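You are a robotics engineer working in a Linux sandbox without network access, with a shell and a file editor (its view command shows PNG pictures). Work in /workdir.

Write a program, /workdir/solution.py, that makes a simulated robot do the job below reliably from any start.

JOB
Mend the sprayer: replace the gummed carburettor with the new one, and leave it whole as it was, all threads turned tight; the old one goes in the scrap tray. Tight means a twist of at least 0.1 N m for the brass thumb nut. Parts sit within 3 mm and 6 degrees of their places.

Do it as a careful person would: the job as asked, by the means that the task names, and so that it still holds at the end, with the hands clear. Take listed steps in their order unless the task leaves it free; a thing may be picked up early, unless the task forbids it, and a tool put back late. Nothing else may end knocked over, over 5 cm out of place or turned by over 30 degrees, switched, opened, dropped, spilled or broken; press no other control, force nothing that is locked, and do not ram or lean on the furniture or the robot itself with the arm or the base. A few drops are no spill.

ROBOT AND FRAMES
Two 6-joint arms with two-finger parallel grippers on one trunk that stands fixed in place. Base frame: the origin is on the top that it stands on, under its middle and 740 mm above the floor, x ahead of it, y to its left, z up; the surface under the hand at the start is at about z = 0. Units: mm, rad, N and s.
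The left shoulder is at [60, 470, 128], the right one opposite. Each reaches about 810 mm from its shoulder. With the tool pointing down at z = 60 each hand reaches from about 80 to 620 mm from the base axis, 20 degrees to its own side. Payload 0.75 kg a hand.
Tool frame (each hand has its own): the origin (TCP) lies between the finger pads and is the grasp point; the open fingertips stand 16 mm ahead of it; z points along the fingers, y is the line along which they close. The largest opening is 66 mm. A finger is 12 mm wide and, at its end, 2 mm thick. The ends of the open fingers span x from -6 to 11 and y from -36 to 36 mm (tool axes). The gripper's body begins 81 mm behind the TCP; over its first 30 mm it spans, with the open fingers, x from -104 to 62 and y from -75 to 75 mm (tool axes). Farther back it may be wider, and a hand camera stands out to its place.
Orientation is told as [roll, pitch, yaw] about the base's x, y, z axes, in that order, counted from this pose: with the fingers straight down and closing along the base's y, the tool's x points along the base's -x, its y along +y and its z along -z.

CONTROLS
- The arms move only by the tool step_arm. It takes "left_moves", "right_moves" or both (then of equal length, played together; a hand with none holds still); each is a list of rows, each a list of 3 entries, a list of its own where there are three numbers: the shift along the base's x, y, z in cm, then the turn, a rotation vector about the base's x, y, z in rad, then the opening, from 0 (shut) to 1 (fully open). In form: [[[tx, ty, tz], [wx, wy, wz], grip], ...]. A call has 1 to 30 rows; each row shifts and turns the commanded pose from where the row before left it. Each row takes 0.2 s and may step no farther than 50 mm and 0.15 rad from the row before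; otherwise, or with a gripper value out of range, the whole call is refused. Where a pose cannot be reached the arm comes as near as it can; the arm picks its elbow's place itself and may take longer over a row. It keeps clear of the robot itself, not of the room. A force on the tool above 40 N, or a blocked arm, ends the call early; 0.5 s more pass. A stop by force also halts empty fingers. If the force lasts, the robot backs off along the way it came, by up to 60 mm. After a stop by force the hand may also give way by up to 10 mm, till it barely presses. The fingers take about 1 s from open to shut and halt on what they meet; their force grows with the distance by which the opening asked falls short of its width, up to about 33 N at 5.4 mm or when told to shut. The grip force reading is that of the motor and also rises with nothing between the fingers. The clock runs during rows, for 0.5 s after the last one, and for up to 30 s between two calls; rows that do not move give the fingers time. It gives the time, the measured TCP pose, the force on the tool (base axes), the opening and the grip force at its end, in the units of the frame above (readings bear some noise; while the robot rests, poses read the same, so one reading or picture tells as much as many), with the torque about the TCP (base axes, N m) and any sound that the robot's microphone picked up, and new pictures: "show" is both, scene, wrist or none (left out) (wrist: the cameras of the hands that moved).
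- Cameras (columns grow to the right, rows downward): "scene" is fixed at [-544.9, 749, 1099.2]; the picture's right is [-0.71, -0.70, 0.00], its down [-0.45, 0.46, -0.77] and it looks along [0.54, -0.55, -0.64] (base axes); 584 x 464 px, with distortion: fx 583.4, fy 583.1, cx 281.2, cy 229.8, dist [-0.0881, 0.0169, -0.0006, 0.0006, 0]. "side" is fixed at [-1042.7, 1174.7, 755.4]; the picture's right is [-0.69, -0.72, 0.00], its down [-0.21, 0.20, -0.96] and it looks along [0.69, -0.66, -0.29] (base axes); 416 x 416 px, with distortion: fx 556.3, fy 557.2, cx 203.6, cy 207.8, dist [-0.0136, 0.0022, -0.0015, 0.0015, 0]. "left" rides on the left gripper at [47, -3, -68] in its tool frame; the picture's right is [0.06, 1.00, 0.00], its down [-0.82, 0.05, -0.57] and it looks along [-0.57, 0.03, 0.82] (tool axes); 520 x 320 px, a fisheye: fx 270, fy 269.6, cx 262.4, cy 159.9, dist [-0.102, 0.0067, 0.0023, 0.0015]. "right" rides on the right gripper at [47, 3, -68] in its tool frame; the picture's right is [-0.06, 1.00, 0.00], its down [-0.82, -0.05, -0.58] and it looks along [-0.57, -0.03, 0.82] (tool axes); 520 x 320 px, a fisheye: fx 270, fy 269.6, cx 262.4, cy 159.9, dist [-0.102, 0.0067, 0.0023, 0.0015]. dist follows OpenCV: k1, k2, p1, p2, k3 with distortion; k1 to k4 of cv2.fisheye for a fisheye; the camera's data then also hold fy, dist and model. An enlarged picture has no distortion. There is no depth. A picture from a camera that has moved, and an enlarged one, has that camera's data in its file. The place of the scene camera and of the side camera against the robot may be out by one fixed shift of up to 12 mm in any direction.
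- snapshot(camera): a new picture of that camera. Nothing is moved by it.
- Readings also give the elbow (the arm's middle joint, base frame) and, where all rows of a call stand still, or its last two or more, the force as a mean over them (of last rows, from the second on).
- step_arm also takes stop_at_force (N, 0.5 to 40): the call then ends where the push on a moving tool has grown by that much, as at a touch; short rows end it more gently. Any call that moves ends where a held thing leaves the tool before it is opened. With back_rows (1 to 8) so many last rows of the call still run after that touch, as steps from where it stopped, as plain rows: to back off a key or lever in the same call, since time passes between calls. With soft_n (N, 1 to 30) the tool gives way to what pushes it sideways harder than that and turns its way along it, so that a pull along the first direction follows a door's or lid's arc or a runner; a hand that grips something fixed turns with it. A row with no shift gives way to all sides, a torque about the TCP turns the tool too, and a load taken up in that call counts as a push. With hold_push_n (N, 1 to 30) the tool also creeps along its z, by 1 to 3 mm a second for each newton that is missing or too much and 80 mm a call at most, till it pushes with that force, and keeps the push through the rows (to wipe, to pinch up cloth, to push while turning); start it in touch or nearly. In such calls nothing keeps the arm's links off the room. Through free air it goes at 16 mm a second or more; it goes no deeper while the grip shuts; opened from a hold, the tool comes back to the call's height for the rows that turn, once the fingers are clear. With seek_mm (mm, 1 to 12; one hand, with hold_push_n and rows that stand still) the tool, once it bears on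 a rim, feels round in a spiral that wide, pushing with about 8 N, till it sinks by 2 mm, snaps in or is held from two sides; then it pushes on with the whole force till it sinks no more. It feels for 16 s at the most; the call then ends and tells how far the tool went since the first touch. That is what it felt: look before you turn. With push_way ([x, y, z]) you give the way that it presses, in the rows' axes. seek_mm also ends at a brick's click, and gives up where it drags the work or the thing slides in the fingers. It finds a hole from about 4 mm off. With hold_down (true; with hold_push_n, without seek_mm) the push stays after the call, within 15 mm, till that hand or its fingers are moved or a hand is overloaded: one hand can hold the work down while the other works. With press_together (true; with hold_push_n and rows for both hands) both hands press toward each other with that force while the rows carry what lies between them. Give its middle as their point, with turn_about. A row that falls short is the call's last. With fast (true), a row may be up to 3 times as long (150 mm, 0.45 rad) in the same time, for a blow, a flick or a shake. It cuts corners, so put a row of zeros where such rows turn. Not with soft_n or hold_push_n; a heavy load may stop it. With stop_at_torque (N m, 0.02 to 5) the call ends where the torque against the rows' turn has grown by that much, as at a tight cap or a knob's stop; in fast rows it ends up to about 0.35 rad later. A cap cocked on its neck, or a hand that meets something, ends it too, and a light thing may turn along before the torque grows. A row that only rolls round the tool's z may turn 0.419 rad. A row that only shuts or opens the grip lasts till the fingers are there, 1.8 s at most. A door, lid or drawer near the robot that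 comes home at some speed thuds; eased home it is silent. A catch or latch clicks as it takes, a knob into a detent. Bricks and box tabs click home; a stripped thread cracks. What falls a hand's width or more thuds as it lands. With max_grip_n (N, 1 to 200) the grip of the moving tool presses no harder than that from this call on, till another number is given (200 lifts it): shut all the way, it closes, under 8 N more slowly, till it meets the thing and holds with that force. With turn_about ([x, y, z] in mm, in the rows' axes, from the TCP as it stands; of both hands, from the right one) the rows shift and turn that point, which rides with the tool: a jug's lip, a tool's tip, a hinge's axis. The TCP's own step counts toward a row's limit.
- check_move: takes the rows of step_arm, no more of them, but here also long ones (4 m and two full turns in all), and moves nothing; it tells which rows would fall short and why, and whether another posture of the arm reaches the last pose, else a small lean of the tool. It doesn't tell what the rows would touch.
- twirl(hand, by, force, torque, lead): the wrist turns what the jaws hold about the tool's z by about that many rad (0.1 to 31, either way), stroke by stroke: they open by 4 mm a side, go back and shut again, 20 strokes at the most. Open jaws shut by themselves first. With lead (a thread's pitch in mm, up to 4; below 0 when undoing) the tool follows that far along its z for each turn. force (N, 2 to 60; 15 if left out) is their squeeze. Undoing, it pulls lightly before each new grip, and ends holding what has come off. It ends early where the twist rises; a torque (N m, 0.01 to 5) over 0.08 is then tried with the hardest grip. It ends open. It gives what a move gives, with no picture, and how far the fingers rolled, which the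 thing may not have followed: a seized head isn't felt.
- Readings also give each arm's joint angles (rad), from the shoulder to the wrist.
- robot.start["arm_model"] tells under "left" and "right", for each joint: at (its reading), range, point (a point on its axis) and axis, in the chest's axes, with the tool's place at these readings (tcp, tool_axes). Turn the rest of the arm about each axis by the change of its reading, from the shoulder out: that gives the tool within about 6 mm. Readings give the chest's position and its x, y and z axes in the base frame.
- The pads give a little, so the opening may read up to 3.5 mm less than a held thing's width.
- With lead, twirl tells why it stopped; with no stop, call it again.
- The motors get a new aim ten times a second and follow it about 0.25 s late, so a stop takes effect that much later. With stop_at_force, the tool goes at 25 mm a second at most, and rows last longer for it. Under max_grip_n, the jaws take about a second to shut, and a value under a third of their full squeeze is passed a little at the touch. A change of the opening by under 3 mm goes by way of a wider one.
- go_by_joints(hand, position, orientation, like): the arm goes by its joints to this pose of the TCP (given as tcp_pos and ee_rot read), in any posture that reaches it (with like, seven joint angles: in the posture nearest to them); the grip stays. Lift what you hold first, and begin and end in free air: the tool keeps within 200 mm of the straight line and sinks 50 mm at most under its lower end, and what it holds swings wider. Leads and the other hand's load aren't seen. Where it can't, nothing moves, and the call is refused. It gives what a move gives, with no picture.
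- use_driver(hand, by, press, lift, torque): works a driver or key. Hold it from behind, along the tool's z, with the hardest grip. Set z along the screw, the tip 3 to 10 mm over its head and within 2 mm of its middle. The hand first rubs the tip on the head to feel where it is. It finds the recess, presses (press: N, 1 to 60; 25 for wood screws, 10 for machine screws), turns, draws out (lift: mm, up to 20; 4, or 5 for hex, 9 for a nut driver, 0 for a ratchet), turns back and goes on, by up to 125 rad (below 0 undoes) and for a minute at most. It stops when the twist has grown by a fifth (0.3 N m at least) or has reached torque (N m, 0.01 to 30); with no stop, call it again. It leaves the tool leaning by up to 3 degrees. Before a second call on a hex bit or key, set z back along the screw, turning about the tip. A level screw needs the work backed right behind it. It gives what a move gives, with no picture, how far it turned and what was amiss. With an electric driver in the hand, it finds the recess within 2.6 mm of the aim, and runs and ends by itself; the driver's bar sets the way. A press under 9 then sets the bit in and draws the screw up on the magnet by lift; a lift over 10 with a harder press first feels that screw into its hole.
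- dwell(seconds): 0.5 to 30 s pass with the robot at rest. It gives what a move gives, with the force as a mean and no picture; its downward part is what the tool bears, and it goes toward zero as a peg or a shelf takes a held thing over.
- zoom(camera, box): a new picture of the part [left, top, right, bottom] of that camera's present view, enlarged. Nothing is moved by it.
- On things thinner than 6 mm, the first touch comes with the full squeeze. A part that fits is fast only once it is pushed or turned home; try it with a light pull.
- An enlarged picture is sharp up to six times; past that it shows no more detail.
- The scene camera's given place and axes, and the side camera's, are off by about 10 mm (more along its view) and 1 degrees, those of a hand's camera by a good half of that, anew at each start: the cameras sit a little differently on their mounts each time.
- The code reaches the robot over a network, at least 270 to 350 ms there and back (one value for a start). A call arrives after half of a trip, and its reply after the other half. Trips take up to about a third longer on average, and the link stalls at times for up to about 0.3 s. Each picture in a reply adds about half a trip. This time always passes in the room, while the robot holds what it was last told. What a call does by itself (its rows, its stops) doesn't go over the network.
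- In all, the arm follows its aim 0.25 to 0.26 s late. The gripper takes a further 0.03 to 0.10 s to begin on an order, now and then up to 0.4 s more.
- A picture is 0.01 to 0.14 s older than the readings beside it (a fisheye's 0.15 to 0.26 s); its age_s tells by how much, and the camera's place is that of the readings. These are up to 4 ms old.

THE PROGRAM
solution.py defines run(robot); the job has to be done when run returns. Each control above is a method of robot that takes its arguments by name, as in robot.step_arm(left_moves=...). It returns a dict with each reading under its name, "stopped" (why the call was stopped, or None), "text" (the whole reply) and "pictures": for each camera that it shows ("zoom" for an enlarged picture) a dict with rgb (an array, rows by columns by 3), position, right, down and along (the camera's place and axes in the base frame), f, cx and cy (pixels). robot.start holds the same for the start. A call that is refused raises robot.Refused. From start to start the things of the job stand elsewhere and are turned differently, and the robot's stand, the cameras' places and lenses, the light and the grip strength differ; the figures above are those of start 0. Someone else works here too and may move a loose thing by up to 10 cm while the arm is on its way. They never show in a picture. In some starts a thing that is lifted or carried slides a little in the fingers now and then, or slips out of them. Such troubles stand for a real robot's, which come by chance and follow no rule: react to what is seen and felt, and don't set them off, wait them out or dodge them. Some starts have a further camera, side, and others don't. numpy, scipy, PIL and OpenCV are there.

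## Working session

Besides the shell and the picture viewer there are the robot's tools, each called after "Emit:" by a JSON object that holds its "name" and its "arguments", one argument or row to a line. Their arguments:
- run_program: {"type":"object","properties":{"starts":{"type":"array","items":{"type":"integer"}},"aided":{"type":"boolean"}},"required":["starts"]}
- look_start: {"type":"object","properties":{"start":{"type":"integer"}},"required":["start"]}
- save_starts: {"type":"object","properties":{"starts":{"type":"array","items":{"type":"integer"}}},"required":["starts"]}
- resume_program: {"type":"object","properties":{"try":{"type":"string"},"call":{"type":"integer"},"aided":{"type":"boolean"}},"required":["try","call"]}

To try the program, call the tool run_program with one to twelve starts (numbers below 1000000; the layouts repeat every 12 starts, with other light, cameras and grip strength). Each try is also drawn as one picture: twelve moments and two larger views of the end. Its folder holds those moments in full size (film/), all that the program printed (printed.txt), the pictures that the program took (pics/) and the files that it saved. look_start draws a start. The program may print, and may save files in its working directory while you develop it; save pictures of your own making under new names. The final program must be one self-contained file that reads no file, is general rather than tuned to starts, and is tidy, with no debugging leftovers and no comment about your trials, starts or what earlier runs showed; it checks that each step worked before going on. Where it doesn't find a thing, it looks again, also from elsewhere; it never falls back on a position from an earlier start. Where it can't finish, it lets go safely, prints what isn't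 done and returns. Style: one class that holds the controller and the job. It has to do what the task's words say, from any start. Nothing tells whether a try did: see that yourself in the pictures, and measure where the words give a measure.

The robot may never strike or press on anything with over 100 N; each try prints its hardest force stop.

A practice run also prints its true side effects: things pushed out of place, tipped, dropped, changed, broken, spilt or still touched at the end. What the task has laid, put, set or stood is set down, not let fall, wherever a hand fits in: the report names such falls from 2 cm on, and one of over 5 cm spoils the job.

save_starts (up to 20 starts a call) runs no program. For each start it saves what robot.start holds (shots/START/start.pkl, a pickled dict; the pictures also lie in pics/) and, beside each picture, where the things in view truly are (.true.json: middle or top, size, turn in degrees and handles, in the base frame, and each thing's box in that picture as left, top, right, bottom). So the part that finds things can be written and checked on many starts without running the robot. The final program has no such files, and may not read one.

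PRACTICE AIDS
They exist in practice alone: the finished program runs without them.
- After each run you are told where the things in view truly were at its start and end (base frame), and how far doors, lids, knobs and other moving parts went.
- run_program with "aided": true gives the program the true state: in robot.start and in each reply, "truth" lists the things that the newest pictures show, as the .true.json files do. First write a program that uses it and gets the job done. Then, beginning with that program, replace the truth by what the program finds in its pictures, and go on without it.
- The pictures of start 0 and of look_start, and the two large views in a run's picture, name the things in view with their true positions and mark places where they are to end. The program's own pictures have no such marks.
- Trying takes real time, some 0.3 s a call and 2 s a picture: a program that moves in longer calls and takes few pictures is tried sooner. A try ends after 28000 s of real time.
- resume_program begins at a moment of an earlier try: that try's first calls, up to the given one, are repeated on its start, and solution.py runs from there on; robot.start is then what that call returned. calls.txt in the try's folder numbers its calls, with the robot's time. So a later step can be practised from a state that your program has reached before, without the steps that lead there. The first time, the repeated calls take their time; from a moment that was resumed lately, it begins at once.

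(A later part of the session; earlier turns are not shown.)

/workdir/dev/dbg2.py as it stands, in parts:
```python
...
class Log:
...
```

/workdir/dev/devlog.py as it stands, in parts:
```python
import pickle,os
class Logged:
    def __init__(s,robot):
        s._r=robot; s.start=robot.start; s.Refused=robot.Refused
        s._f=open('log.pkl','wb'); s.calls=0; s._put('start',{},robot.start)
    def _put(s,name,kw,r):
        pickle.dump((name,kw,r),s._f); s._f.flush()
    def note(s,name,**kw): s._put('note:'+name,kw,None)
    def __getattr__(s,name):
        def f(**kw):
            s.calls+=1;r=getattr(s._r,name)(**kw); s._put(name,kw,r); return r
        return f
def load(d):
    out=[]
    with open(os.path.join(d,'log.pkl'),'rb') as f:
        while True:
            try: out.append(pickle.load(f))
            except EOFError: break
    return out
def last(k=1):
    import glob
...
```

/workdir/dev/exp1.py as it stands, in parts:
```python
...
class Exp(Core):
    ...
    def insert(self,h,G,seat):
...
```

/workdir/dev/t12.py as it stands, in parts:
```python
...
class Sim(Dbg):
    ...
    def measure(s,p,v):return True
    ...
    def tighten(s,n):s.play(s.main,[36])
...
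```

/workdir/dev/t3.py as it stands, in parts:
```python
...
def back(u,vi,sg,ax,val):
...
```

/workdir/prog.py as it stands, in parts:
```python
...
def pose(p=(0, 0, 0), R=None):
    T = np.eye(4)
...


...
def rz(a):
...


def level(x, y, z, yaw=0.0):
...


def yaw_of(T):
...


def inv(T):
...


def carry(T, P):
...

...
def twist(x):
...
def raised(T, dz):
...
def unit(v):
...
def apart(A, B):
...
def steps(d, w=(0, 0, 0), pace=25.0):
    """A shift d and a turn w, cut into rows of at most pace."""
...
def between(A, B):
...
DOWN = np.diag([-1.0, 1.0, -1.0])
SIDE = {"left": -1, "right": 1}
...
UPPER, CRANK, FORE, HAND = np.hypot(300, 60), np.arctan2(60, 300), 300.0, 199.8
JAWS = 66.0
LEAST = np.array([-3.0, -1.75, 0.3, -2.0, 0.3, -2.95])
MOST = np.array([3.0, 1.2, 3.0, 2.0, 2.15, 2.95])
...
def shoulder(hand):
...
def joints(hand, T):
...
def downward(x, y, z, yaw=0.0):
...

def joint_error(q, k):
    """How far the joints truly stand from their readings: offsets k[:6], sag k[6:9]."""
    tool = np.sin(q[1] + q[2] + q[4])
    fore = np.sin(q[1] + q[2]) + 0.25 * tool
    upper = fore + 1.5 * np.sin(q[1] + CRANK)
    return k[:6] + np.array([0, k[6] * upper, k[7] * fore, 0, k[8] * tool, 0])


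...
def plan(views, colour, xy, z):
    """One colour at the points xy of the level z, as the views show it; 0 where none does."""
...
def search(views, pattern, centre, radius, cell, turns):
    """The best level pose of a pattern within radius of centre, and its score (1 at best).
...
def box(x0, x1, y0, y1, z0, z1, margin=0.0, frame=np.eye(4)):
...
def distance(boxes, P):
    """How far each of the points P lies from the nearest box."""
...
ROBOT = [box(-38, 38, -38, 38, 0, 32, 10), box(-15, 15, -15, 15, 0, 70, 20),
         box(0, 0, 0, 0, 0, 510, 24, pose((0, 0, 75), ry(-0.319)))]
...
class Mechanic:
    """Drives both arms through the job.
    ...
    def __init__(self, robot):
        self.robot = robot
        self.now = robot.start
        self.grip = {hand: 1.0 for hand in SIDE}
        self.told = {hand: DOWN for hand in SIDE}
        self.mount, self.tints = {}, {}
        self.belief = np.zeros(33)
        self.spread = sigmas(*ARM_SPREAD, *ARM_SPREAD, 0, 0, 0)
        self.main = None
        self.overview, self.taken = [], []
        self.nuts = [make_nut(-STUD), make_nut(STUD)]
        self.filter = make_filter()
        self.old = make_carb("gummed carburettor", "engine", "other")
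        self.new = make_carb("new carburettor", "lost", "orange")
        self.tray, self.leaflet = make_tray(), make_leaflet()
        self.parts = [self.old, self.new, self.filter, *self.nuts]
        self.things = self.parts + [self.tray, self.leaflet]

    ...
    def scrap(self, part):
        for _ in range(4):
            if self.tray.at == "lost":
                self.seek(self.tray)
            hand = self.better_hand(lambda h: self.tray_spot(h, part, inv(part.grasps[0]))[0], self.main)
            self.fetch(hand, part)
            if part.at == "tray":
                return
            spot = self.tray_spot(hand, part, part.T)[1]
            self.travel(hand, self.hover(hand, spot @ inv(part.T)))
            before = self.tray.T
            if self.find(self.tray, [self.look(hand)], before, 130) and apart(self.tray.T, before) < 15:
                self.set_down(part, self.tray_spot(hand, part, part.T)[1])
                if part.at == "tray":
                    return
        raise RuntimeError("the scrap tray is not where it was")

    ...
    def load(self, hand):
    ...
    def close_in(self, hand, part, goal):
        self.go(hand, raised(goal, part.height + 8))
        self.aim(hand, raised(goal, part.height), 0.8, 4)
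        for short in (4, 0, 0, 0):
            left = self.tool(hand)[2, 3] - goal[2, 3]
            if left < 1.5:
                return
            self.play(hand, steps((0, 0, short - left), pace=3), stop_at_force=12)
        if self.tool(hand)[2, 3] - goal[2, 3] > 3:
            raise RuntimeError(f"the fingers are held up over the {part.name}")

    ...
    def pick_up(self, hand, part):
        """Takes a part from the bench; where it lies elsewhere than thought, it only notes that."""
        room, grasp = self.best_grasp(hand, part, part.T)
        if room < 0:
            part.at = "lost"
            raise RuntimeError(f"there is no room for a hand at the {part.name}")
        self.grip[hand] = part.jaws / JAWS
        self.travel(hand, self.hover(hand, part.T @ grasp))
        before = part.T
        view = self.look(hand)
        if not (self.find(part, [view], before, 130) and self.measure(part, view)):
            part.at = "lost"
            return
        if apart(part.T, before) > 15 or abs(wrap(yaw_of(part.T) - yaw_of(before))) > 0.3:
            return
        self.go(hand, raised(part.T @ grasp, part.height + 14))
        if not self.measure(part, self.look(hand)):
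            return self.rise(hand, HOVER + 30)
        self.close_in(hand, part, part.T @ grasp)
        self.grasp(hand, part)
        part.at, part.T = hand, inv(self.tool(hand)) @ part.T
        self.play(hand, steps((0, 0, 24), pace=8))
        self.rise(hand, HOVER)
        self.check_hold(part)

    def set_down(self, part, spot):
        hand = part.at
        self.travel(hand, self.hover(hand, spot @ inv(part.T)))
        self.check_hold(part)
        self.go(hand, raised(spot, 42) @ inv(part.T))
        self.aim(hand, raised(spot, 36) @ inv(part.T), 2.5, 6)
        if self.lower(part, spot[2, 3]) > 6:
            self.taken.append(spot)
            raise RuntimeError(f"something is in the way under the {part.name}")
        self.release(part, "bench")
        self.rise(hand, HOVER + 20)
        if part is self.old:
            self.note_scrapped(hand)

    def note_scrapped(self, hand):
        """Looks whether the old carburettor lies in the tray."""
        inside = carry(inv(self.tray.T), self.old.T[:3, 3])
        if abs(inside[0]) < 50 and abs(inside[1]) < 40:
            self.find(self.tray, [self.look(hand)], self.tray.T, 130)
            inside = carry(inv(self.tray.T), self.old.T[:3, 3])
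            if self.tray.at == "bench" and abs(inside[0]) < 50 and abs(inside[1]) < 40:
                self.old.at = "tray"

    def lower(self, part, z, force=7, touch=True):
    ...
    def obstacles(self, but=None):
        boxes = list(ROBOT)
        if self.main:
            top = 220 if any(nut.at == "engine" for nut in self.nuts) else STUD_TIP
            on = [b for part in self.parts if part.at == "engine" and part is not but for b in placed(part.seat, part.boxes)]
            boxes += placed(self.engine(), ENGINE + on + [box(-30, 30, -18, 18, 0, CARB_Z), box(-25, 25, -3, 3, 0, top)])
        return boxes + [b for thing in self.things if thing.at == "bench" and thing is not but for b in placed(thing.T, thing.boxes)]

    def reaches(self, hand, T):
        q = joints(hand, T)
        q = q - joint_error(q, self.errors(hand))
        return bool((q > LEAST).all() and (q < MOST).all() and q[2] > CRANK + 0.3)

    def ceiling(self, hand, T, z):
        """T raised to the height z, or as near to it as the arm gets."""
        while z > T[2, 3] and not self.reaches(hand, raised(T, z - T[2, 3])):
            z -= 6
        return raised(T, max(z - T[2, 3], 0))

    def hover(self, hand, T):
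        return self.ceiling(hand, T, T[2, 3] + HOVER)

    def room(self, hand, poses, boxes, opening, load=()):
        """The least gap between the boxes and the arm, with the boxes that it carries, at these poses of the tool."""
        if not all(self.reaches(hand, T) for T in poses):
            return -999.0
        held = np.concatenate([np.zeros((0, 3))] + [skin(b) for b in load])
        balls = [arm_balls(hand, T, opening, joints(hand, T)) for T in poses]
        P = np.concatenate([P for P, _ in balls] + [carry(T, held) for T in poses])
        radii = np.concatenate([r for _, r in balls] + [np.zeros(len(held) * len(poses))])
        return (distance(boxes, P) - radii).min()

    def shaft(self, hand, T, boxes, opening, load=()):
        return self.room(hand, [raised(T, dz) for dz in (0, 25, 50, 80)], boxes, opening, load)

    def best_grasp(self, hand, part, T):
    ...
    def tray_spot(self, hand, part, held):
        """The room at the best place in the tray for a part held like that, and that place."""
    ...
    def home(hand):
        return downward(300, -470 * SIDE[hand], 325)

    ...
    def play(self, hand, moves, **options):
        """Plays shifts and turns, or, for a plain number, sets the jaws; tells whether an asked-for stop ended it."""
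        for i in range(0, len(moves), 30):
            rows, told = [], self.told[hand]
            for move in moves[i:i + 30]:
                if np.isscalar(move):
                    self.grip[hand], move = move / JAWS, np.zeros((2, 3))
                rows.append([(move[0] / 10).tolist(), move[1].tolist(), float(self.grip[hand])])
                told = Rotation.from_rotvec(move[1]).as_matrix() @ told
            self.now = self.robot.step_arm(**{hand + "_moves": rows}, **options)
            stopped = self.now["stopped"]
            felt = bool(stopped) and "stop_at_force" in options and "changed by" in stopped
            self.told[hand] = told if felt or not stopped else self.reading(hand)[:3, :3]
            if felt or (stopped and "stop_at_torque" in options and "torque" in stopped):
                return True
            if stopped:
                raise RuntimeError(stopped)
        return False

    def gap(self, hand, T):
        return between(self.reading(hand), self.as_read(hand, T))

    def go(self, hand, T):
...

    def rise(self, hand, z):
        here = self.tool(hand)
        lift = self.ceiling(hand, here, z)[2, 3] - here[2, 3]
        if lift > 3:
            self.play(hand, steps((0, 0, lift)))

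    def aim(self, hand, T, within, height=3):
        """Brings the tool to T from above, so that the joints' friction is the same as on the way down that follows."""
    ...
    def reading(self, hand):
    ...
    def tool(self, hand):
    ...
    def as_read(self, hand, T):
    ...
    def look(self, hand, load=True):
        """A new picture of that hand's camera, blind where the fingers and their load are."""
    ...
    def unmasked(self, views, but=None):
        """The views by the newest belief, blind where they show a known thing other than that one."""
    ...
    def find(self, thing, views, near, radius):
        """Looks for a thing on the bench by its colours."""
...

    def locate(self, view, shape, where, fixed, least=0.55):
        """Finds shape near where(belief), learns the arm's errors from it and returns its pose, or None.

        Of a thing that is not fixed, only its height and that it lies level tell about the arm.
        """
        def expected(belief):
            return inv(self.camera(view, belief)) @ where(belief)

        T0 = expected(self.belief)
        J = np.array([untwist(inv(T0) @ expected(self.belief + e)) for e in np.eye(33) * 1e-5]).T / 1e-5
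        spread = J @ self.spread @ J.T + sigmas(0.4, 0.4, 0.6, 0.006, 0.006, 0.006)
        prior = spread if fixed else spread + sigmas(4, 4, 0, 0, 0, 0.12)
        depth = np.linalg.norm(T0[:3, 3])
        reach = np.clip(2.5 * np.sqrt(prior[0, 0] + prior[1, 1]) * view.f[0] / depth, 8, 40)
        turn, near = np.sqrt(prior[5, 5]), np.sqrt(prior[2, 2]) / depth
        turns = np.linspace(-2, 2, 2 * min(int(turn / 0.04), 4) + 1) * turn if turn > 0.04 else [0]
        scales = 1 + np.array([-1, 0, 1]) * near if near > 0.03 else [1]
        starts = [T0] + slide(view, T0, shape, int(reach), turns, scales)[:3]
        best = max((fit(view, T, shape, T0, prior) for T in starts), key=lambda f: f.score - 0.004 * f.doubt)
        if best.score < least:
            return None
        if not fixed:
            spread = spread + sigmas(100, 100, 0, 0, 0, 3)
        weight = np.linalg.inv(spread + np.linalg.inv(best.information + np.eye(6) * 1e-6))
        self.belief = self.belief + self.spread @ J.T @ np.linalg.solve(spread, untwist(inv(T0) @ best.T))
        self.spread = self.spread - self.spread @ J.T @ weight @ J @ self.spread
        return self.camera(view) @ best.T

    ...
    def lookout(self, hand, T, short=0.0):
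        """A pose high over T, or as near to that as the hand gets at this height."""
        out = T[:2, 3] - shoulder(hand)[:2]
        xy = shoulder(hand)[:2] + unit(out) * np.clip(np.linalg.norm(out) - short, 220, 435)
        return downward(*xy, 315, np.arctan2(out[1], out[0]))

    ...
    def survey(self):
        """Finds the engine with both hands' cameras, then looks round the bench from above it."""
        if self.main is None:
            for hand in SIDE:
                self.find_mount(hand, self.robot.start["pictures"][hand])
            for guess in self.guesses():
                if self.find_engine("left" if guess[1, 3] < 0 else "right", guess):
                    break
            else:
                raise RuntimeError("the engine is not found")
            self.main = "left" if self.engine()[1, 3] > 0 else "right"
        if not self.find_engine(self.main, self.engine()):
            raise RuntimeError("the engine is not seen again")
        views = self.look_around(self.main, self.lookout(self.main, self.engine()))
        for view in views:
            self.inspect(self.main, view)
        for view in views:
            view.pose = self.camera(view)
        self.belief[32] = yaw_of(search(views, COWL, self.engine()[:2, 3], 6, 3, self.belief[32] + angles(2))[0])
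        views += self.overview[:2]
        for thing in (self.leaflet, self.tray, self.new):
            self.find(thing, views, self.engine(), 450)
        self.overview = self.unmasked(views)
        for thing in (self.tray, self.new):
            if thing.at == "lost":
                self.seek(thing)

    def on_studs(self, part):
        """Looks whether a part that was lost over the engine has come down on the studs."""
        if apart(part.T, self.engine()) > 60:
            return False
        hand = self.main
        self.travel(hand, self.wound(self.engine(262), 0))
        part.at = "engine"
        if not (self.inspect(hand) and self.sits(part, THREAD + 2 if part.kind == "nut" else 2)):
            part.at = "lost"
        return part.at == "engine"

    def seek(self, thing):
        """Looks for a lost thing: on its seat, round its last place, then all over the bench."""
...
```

```bash
cd /workdir; python3 - <<'EOF'
s=open('prog.py').read()
def rep(a,b,n=1):
    global s
    assert s.count(a)==n,(a,s.count(a))
    s=s.replace(a,b)
rep('''def joint_error(q, k):''','''def overhang(q):
    """How far from the robot's middle the upper arm stands out sideways when it leans back."""
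    return 470 + (17 - 300 * np.sin(q[1])) * np.sin(q[0]) + 42 * abs(np.cos(q[0]))


def joint_error(q, k):''')
rep('''JAWS = 66.0
''','''JAWS, FOOT = 66.0, 568.0
''')
rep('''        self.mount, self.tints = {}, {}
''','''        self.mount, self.tints = {}, {}
        self.edge = {hand: FOOT for hand in SIDE}
''')
rep('''        return bool((q > LEAST).all() and (q < MOST).all() and q[2] > CRANK + 0.3)

    def ceiling(self, hand, T, z):
        """T raised to the height z, or as near to it as the arm gets."""
        while z > T[2, 3] and not self.reaches(hand, raised(T, z - T[2, 3])):
            z -= 6
        return raised(T, max(z - T[2, 3], 0))
''','''        return bool((q > LEAST).all() and (q < MOST).all() and q[2] > CRANK + 0.3)

    def eased(self, hand, T):
        """T, leant about the TCP as far as it takes to keep the upper arm off a wall at the bench's end."""
        x, y = unit(T[:2, 3] - shoulder(hand)[:2])
        leant = T
        for _ in range(40):
            if overhang(joints(hand, leant)) < self.edge[hand]:
                break
            leant = pose(T[:3, 3], twist((0, 0, 0, -0.02 * y, 0.02 * x, 0))[:3, :3] @ leant[:3, :3])
        return leant

    def ceiling(self, hand, T, z):
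        """T raised to the height z, or as near to it as the arm gets."""
        while z > T[2, 3] and not self.reaches(hand, self.eased(hand, raised(T, z - T[2, 3]))):
            z -= 6
        return self.eased(hand, raised(T, max(z - T[2, 3], 0)))
''')
rep('''        return self.room(hand, [raised(T, dz) for dz in (0, 25, 50, 80)], boxes, opening, load)
''','''        """The room on the way straight down to T."""
        if overhang(joints(hand, T)) > self.edge[hand] + 5:
            return -999.0
        return self.room(hand, [T] + [self.eased(hand, raised(T, dz)) for dz in (25, 50, 80)], boxes, opening, load)
''')
rep('''        return between(self.reading(hand), self.as_read(hand, T))
''','''        return between(self.reading(hand), self.as_read(hand, self.eased(hand, T)))
''')
rep('''    def rise(self, hand, z):
        here = self.tool(hand)
        lift = self.ceiling(hand, here, z)[2, 3] - here[2, 3]
        if lift > 3:
            self.play(hand, steps((0, 0, lift)))
''','''    def rise(self, hand, z, pace=25):
        here = self.tool(hand)
        lift, turn = between(here, self.ceiling(hand, here, z))
        if lift[2] > 3:
            self.play(hand, steps(lift, turn, pace))

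    def right_up(self, hand, T, height):
        """Takes out, on the way down to that height over T, any lean that the tool needs higher up."""
        if np.linalg.norm(between(self.tool(hand), T)[1]) > 0.06:
            self.play(hand, steps(*self.gap(hand, raised(T, height)), pace=3), stop_at_force=12)
''')
rep('''        self.play(hand, steps((0, 0, 24), pace=8))
''','''        self.rise(hand, self.tool(hand)[2, 3] + 24, 8)
''')
rep('''        self.aim(hand, raised(goal, part.height), 0.8, 4)
''','''        self.aim(hand, raised(goal, part.height), 0.8, 4)
        self.right_up(hand, goal, 8)
''')
rep('''        self.aim(hand, raised(spot, 36) @ inv(part.T), 2.5, 6)
''','''        self.aim(hand, raised(spot, 36) @ inv(part.T), 2.5, 6)
        self.right_up(hand, spot @ inv(part.T), 10)
''')
rep("return downward(300, -470 * SIDE[hand], 325)","return downward(300, -410 * SIDE[hand], 325)")
rep("np.clip(np.linalg.norm(out) - short, 220, 435)","np.clip(np.linalg.norm(out) - short, 310, 435)")
rep('''        boxes = list(ROBOT)
''','''        boxes = ROBOT + [box(-400, 900, y - 100, y + 100, 0, 900)
                         for y in (self.edge["left"] + 115, -self.edge["right"] - 115)]
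''')
rep('''        self.overview = self.unmasked(views)
        for thing in (self.tray, self.new):
''','''        self.overview = self.unmasked(views)
        for hand in SIDE:
            self.find_edge(hand)
        for thing in (self.tray, self.new):
''')
rep('''    def on_studs(self, part):''','''    def find_edge(self, hand):
        """Notes how far the bench goes on beyond that arm's foot."""
        ys = np.arange(FOOT, 700, 6)
        xy = np.stack(np.meshgrid(np.arange(170, 330, 8.0), -SIDE[hand] * ys), -1)
        bare = plan(self.overview, "other", xy, 0).mean(1) < -0.3
        self.edge[hand] = ys[max(np.cumprod(bare).sum() - 3, 0)]

    def on_studs(self, part):''')
rep('''            before = self.tray.T
            if self.find(self.tray, [self.look(hand)], before, 130) and apart(self.tray.T, before) < 15:
                self.set_down(part, self.tray_spot(hand, part, part.T)[1])
''','''            if self.stays(self.tray, self.look(hand)):
                self.set_down(part, spot)
''')
rep('''    def locate(self, view, shape, where, fixed, least=0.55):''','''    def stays(self, tray, view):
        """Whether as much of the tray as the view shows is where it was; if not, it counts as lost."""
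        views, xy = self.unmasked([view], tray), tray.T[:2, 3]
        T, there = search(views, tray.pattern, xy, 13, 4, yaw_of(tray.T) + np.array([-0.13, 0, 0.13]))
        if there < max(0.8 * search(views, tray.pattern, xy, 130, 4, tray.turns)[1], 0.08):
            tray.at = "lost"
        return tray.at == "bench"

    def locate(self, view, shape, where, fixed, least=0.55):'''.replace("T, there = search(views, tray.pattern, xy, 13, 4, yaw_of(tray.T) + np.array([-0.13, 0, 0.13]))","there = search(views, tray.pattern, xy, 13, 4, yaw_of(tray.T) + np.array([-0.13, 0, 0.13]))[1]"))
rep('''        inside = carry(inv(self.tray.T), self.old.T[:3, 3])
        if abs(inside[0]) < 50 and abs(inside[1]) < 40:
            self.find(self.tray, [self.look(hand)], self.tray.T, 130)
            inside = carry(inv(self.tray.T), self.old.T[:3, 3])
            if self.tray.at == "bench" and abs(inside[0]) < 50 and abs(inside[1]) < 40:
                self.old.at = "tray"
''','''        if self.in_tray() and not self.stays(self.tray, self.look(hand)):
            self.seek(self.tray)
        if self.in_tray():
            self.old.at = "tray"

    def in_tray(self):
        return (abs(carry(inv(self.tray.T), self.old.T[:3, 3])[:2]) < (52, 42)).all()
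''')
open('prog.py','w').write(s)
EOF
cat dev/t12.py; cat /tmp/f.sh
```

```text
import sys
sys.path.insert(0,'/workdir/dev')
from t11 import *
Log.dir=None
class Kin:
    calls=0
    class Refused(Exception):pass
    def __init__(s,m):s.m=m;s.now=dict(m.now);s.T={h:m.reading(h) for h in SIDE};s.now['t']=0;s.start=m.robot.start
    def step_arm(s,**k):
        h='left' if 'left_moves' in k else 'right';rows=k[h+'_moves'];T=s.T[h].copy();n=dict(s.now);n['stopped']=None;n['text']=''
        assert 0<len(rows)<=30
        for d,w,g in rows:
            assert np.linalg.norm(d)<=5 and np.linalg.norm(w)<=.419
            if np.linalg.norm(w)>.15:assert np.linalg.norm(d)==0 and np.linalg.norm(np.cross(unit(np.array(w)),T[:3,2]))<.03,(w,T[:3,2])
            q0=joints(h,T)
            T[:3,3]+=np.array(d)*10;T[:3,:3]=Rotation.from_rotvec(w).as_matrix()@T[:3,:3];n['t']+=.2
            q=joints(h,T)
            if abs(q-q0).max()>.6 or abs(q[5])>3.05 or q[4]>2.199 or np.linalg.norm(forward(h,q)[:3,3]-T[:3,3])>1:print('JUMP',h,T[:3,3],q0,q)
            if abs(g*66-n[h+'_opening'])>20 and not np.any(d):n['t']+=1
        s.T[h]=T;n['t']+=.9;s.calls+=1
        n[h+'_tcp_pos']=T[:3,3].copy();n[h+'_ee_rot']=Rotation.from_matrix(T[:3,:3]@DOWN).as_euler('xyz')
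        n[h+'_opening']=max(g*66,s.m.wid[h]);s.now=n
        return n
class Sim(Dbg):
    def look(s,h,load=True):s.robot.now['t']+=2.5
    def find(s,th,v,near,r):
        th.at='bench'
        if th is s.new and s.truth is not None:th.T=s.truth;s.truth=None
        return True
    def measure(s,p,v):return True
    def inspect(s,h,v=None):s.look(h);return True
    def sits(s,p):return True
    def check_hold(s,p):s.look(0)
    def grasp(s,h,p,force=200):s.wid[h]=p.width;s.play(h,[0])
    def comes_off(s):s.k+=1;return s.k%2==0 and s.k<5
    def lower(s,p,z,force=7,touch=True):s.play(p.at,steps((0,0,z-s.height(p)),pace=3));return 0
    def run_down(s,n):
        for k in range(7):s.play(s.main,s.wind_back(1));s.play(s.main,[0]);s.play(s.main,s.roll(s.main,STROKE))
    def tighten(s,n):s.play(s.main,[36])
    def release(s,p,at):s.wid[p.at]=0;Mechanic.release(s,p,at)
    def free_spot(s,p,taker=None):
        t=time.time();T=Mechanic.free_spot(s,p,taker);h=p.at
        print('  spot',p.name[:6],h[0],xyy(T)[[0,1,3]],'room %.0f'%s.shaft(h,T@inv(p.T),s.obstacles(),p.jaws,placed(p.T,p.boxes)),taker and '%.0f'%s.best_grasp(taker,p,T)[0],'%.1fs'%(time.time()-t),end=';');return T
    def pick_up(s,h,p):
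        r,G=s.best_grasp(h,p,p.T)
        if p.kind=='carb':print('  pick',p.name[:6],h[0],'room %.0f lean %.1f'%(r,np.arccos(-G[2,2])),end=';')
        Mechanic.pick_up(s,h,p)
for s in map(int,sys.argv[1:]):
    Log.f=open(f'/tmp/sim{s}.txt','w')
    m,views,t=load(s)
    for th in(m.leaflet,m.tray,m.new):m.find(th,views,m.engine(),450)
    m.overview=m.unmasked(views);m.__class__=Sim;m.wid={h:0 for h in SIDE};m.k=0;m.first=1;m.t0=time.time()
    x=t['new carburettor'];m.truth=level(*m.new.T[:2,3],0,np.radians(x['yaw']))@level(0,0,0)
    m.robot=Kin(m);m.now=m.robot.now;m.told={h:m.reading(h)[:3,:3] for h in SIDE}
    print('start',s,end=' ');t0=time.time();m.work();print('   t=%.0f calls %d cpu %.0f'%(m.now['t'],m.robot.calls,time.time()-t0))
python3 dev/t11.py $@ 2>&1 | grep -v "fit .* inspect 0.[89].*doubt [0-5]\.\|find_mount [01].[09]" | cut -c1-110 | tr -s ' ' | awk '/^start/{printf "\n"} {printf "%s;",$0}' | sed 's/search [16] //g; s/[0-9].[0-9]s;//g; s/red -[^;]*;//'
```

```bash
cd /workdir; python3 - <<'EOF'
s=open('dev/t12.py').read()
s=s.replace("            if abs(g*66-n[h","            s.m.maxo[h]=max(s.m.maxo[h],overhang(q))\n            if abs(g*66-n[h")
s=s.replace("    def measure(s,p,v):return True","    def measure(s,p,v):return True\n    def stays(s,p,v):return True")
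s=s.replace("def tighten(s,n):s.play(s.main,[36])","def tighten(s,n):s.play(s.main,[36]);return True")
s=s.replace("m.__class__=Sim;","[m.find_edge(h) for h in SIDE];m.maxo={h:0 for h in SIDE};m.__class__=Sim;")
s=s.replace("print('   t=%.0f calls","print('   edge',list(m.edge.values()),'over',np.array(list(m.maxo.values())),'t=%.0f calls")
open('dev/t12.py','w').write(s)
EOF
(python3 dev/t12.py 12 13 14 15 16 17 > /tmp/a.txt 2>&1 &  python3 dev/t12.py 18 19 20 21 22 23 > /tmp/b.txt 2>&1; wait); cat /tmp/a.txt /tmp/b.txt | tr -s ' ' | cut -c1-700
```

```text
start 12 spot thumb l [ 69.3 186.1 150. ] room 32 None 0.4s; spot thumb l [189.3 231.1 60. ] room 31 None 0.1s; spot air fi l [264.3 321.1 -60. ] room 35 None 0.0s; spot gummed l [ 99.3 -83.9 120. ] room 23 18 1.2s; pick gummed r room 18 lean 0.0; pick new ca r room 18 lean 0.4; spot new ca r [144.3 -83.9 30. ] room 21 18 0.5s; pick new ca l room 18 lean 0.0;The sprayer is mended.
 edge [np.float64(568.0), np.float64(568.0)] over [575.8 567.9] t=744 calls 237 cpu 5
start 13 spot thumb l [115.9 211.9 150. ] room 31 None 0.9s; spot thumb l [ 10.9 151.9 180. ] room 30 None 0.4s; spot air fi l [235.9 256.9 -60. ] room 33 None 0.0s; spot gummed l [ 55.9 -88.1 -120. ] room 12 18 1.2s; pick gummed r room 18 lean 0.0; pick new ca r room 18 lean 0.0; spot new ca r [ 55.9 -103.1 -120. ] room 16 18 2.0s; pick new ca l room 18 lean 0.2;The sprayer is mended.
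 edge [np.float64(568.0), np.float64(568.0)] over [575.4 568.2] t=745 calls 238 cpu 8
start 14 spot thumb l [ 51. 181.5 150. ] room 30 None 1.2s; spot thumb l [171. 226.5 60. ] room 31 None 0.5s; spot air fi l [291. 211.5 60. ] room 32 None 0.0s; spot gummed l [ 111. -88.5 -150. ] room 21 18 0.5s; pick gummed r room 18 lean 0.0; pick new ca r room 18 lean 0.2; spot new ca r [111. -88.5 30. ] room 21 18 0.3s; pick new ca l room 18 lean 0.0;The sprayer is mended.
 edge [np.float64(568.0), np.float64(568.0)] over [574.2 567.9] t=747 calls 238 cpu 6
start 15 spot thumb l [155.8 224.2 90. ] room 38 None 0.0s; spot thumb l [ 35.8 209.2 60. ] room 34 None 0.1s; spot air fi l [290.8 -45.8 120. ] room 29 None 2.5s; pick new ca l room 15 lean 0.0;The sprayer is mended.
 edge [np.float64(568.0), np.float64(568.0)] over [576. 537.8] t=653 calls 206 cpu 5
start 16 spot thumb r [ 307.7 -223.2 -150. ] room 34 None 0.1s; spot thumb r [ 202.7 -283.2 -150. ] room 35 None 0.1s; spot air fi r [ 412.7 -283.2 -150. ] room 55 None 0.0s; pick new ca r room 6 lean 0.2;The sprayer is mended.
 edge [np.float64(568.0), np.float64(568.0)] over [537.8 576.1] t=635 calls 202 cpu 3
start 17 spot thumb r [ 306.6 -264.4 90. ] room 35 None 0.4s; spot thumb r [ -23.4 -249.4 -90. ] room 30 None 0.4s; spot air fi r [ 411.6 -309.4 -150. ] room 37 None 0.0s; pick new ca r room 18 lean 0.0;The sprayer is mended.
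 edge [np.float64(568.0), np.float64(568.0)] over [537.8 577.6] t=640 calls 202 cpu 3
start 18 spot thumb l [ 87.6 203.9 60. ] room 34 None 0.4s; spot thumb l [312.6 143.9 0. ] room 31 None 0.3s; spot air fi l [ 12.6 233.9 -90. ] room 30 None 0.2s; pick new ca l room 12 lean 0.0;The sprayer is mended.
 edge [np.float64(568.0), np.float64(568.0)] over [577.3 537.8] t=653 calls 207 cpu 3
start 19 spot thumb r [ 245.7 -277.5 180. ] room 29 None 0.1s; spot thumb r [ 350.7 -337.5 -60. ] room 39 None 0.2s; spot air fi r [ -54.3 -307.5 -60. ] room 33 None 3.6s; pick new ca r room 18 lean 0.0;The sprayer is mended.
 edge [np.float64(568.0), np.float64(568.0)] over [537.8 574.8] t=652 calls 206 cpu 7
start 20 spot thumb l [ 53.7 179.4 150. ] room 32 None 1.4s; spot thumb l [173.7 224.4 60. ] room 31 None 0.6s; spot air fi l [293.7 209.4 90. ] room 32 None 0.1s; spot gummed l [ 113.7 -90.6 -150. ] room 19 18 0.7s; pick gummed r room 18 lean 0.0; pick new ca r room 18 lean 0.0; spot new ca r [ 113.7 -90.6 -150. ] room 19 18 1.0s; pick new ca l room 18 lean 0.0;The sprayer is mended.
 edge [np.float64(568.0), np.float64(568.0)] over [574. 568.] t=741 calls 239 cpu 7
start 21 spot thumb l [153.8 204.2 60. ] room 30 None 0.4s; spot thumb l [ 33.8 204.2 60. ] room 35 None 0.1s; spot air fi l [-86.2 219.2 90. ] room 35 None 0.1s; pick new ca l room 18 lean 0.0;The sprayer is mended.
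 edge [np.float64(568.0), np.float64(568.0)] over [573.7 537.8] t=656 calls 206 cpu 4
start 22 spot thumb l [158.1 228.9 60. ] room 35 None 0.7s; spot thumb l [ 8.1 228.9 60. ] room 48 None 0.0s; spot air fi l [218.1 348.9 30. ] room 30 None 1.2s; spot gummed l [158.1 -86.1 120. ] room 13 18 1.6s; pick gummed r room 18 lean 0.2; pick new ca l room 18 lean 0.4; pick new ca l room 17 lean 0.2;The sprayer is mended.
 edge [np.float64(568.0), np.float64(568.0)] over [580.4 567.8] t=704 calls 223 cpu 7
start 23 spot thumb r [ 342.7 -225.5 -60. ] room 30 None 0.4s; spot thumb r [ 282.7 -330.5 180. ] room 60 None 0.3s; spot air fi r [ 417.7 -315.5 -150. ] room 61 None 0.0s; pick new ca r room 18 lean 0.0;The sprayer is mended.
 edge [np.float64(568.0), np.float64(568.0)] over [537.8 574.1] t=642 calls 203 cpu 3
```

```bash
cd /workdir; python3 - <<'EOF'
s=open('prog.py').read()
def rep(a,b,n=1):
    global s
    assert s.count(a)==n,(a,s.count(a))
    s=s.replace(a,b)
rep('''        boxes = ROBOT + [box(-400, 900, y - 100, y + 100, 0, 900)
                         for y in (self.edge["left"] + 115, -self.edge["right"] - 115)]
''','''        boxes = list(ROBOT)
''')
rep('''        return (distance(boxes, P) - radii).min()
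''','''        wall = self.edge[hand] + 15 + SIDE[hand] * P[:, 1]
        return (np.minimum(distance(boxes, P), wall) - radii).min()
''')
open('prog.py','w').write(s)
EOF
(python3 dev/t12.py 12 13 14 15 16 17 > /tmp/a.txt 2>&1 &  python3 dev/t12.py 18 19 20 21 22 23 > /tmp/b.txt 2>&1; wait); cat /tmp/a.txt /tmp/b.txt | tr -s ' ' | sed 's/np.float64//g' | grep -o "edge.*\|Trying.*\|JUMP.*\|Not done.*"
cat > dev/t13.py <<'EOF'
import sys;sys.path.insert(0,'/workdir/dev')
from dbg2 import *
import devlog
from types import SimpleNamespace as NS
L=devlog.load('runs/021_start99')
m=Mechanic(NS(start=L[0][2]));vars(m).update(pickle.load(open('runs/021_start99/ck4.pkl','rb')));m.edge={h:568 for h in SIDE}
m.old.at='left';m.old.T=pose((3.7,.2,31.2),rz(-np.pi/2)@DOWN)
for i in (143,157,171,185,200):
    m.now=L[i-1][2];m.robot.snapshot=lambda camera:L[i][2]
    for d in ((0,0),(4,-13),(30,0),(0,30),(-30,0),(0,-30),(60,0),(0,60),(-60,0),(0,-60),(70,70),(-70,-70)):
        m.tray.at='bench';m.tray.T=level(235+d[0],390+d[1],0,np.pi/2);Log.f=open('/dev/null','w')
        print(d,int(m.stays(m.tray,m.look('left'))),end=' ')
    print()
EOF
python3 dev/t13.py
```

```text
edge [(682.0), (568.0)] over [582.3 567.9] t=744 calls 237 cpu 5
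edge [(682.0), (568.0)] over [586.4 568.2] t=745 calls 238 cpu 7
edge [(682.0), (568.0)] over [584.5 567.9] t=747 calls 238 cpu 5
edge [(664.0), (574.0)] over [592.9 537.8] t=654 calls 206 cpu 5
edge [(574.0), (664.0)] over [537.8 604. ] t=635 calls 202 cpu 2
edge [(592.0), (646.0)] over [537.8 635.6] t=642 calls 203 cpu 4
edge [(652.0), (586.0)] over [609.4 537.8] t=651 calls 206 cpu 2
edge [(610.0), (658.0)] over [537.8 653.4] t=650 calls 204 cpu 4
edge [(682.0), (568.0)] over [582.4 568. ] t=741 calls 239 cpu 6
edge [(658.0), (586.0)] over [597. 537.8] t=657 calls 206 cpu 3
edge [(682.0), (568.0)] over [635.1 567.8] t=701 calls 222 cpu 6
edge [(568.0), (676.0)] over [537.8 606.7] t=642 calls 203 cpu 3
(0, 0) 1 (4, -13) 1 (30, 0) 0 (0, 30) 0 (-30, 0) 0 (0, -30) 0 (60, 0) 0 (0, 60) 0 (-60, 0) 0 (0, -60) 0 (70, 70) 0 (-70, -70) 0 
(0, 0) 1 (4, -13) 1 (30, 0) 1 (0, 30) 0 (-30, 0) 0 (0, -30) 0 (60, 0) 0 (0, 60) 0 (-60, 0) 0 (0, -60) 0 (70, 70) 0 (-70, -70) 0 
(0, 0) 1 (4, -13) 1 (30, 0) 0 (0, 30) 0 (-30, 0) 0 (0, -30) 1 (60, 0) 0 (0, 60) 0 (-60, 0) 0 (0, -60) 0 (70, 70) 0 (-70, -70) 0 
(0, 0) 1 (4, -13) 1 (30, 0) 1 (0, 30) 0 (-30, 0) 0 (0, -30) 0 (60, 0) 0 (0, 60) 0 (-60, 0) 0 (0, -60) 0 (70, 70) 0 (-70, -70) 0 
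(0, 0) 1 (4, -13) 1 (30, 0) 0 (0, 30) 0 (-30, 0) 0 (0, -30) 1 (60, 0) 0 (0, 60) 0 (-60, 0) 0 (0, -60) 0 (70, 70) 0 (-70, -70) 0 
```

```bash
cd /workdir; python3 - <<'EOF'
s=open('prog.py').read()
def rep(a,b,n=1):
    global s
    assert s.count(a)==n,(a,s.count(a))
    s=s.replace(a,b)
rep("ys = np.arange(FOOT, 700, 6)","ys = np.arange(FOOT, 665, 6)")
rep("np.cumprod(bare).sum() - 3, 0)","np.cumprod(bare).sum() - 7, 0)")
rep('''            self.taken.append(spot)
''','''            self.taken.append(spot)
            if part is self.old:
                self.tray.at = "lost"
''')
rep('''            if stopped:
                raise RuntimeError(stopped)
''','''            if stopped and "upper arm" in stopped:
                self.edge[hand] = overhang(joints(hand, self.tool(hand))) - 15
            if stopped:
                raise RuntimeError(stopped)
''')
open('prog.py','w').write(s)
EOF
```

```text
(no output)
```

Emit:
{"name": "run_program", "arguments": {
  "starts": [109,111]
}}

```text
start 109: the program ran to its end; ended at 1060 s after 477 calls; force stops 1, the hardest at 55 N; side effects: none; picture: runs/022_start109/film.png
truly, at the start (base frame, mm): new carburettor middle [126.0, -248.0, 15.0], turned -90.0 degrees; cream filter housing middle [145.0, 60.0, 178.0], turned -90.0 degrees; black filter cover middle [145.0, 60.0, 194.0], turned -90.0 degrees; brass thumb nut middle [145.0, 82.0, 211.0], turned -90.0 degrees; brass thumb nut middle [145.0, 38.0, 211.0], turned -90.0 degrees; gummed carburettor middle [141.0, 60.0, 157.0], turned -90.0 degrees; scrap tray top [181.0, -116.0, 4.0], turned 171.0 degrees; carburettor leaflet middle [408.0, -5.0, 133.0], turned -80.0 degrees; scrap tray middle [181.0, -116.0, 12.0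], turned 171.0 degrees
truly, at the end (base frame, mm): new carburettor middle [140.0, 61.0, 157.0], turned -90.0 degrees; cream filter housing middle [145.0, 60.0, 178.0], turned -90.0 degrees; yellow filter foam middle [145.0, 62.0, 186.0], turned -89.0 degrees; black filter cover middle [144.0, 61.0, 194.0], turned -90.0 degrees; brass thumb nut middle [145.0, 82.0, 211.0], turned -18.0 degrees; brass thumb nut middle [145.0, 38.0, 211.0], turned 84.0 degrees; gummed carburettor middle [183.0, -114.0, 19.0], turned -158.0 degrees; scrap tray top [181.0, -116.0, 4.0], turned 171.0 degrees
Trying to tighten the second nut: stopped in row 9 (left hand): the force on the tool passed its limit at 55 N (the readings are from after the stop); the commanded pose is now the measured one
The sprayer is mended.

start 111: the program ran to its end; ended at 787 s after 329 calls; force stops 0; side effects: none; picture: runs/022_start111/film.png
truly, at the start (base frame, mm): new carburettor middle [257.0, 176.0, 15.0], turned -119.0 degrees; cream filter housing middle [155.0, 40.0, 178.0], turned 90.0 degrees; black filter cover middle [155.0, 40.0, 194.0], turned 90.0 degrees; brass thumb nut middle [155.0, 18.0, 211.0], turned 90.0 degrees; brass thumb nut middle [155.0, 62.0, 211.0], turned 90.0 degrees; gummed carburettor middle [159.0, 40.0, 157.0], turned 90.0 degrees; scrap tray top [235.0, 390.0, 4.0], turned 90.0 degrees; scrap tray middle [235.0, 390.0, 12.0], turned 90.0 degrees
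truly, at the end (base frame, mm): new carburettor middle [159.0, 41.0, 157.0], turned 89.0 degrees; cream filter housing middle [154.0, 41.0, 178.0], turned 90.0 degrees; yellow filter foam middle [154.0, 41.0, 186.0], turned 90.0 degrees; black filter cover middle [154.0, 39.0, 194.0], turned 90.0 degrees; brass thumb nut middle [155.0, 18.0, 211.0], turned -163.0 degrees; brass thumb nut middle [155.0, 62.0, 211.0], turned -115.0 degrees; gummed carburettor middle [238.0, 377.0, 19.0], turned 149.0 degrees; scrap tray top [235.0, 390.0, 4.0], turned 90.0 degrees; scrap tray middle [235.0, 390.0, 12.0], turned 90.0 degrees
The sprayer is mended.
```

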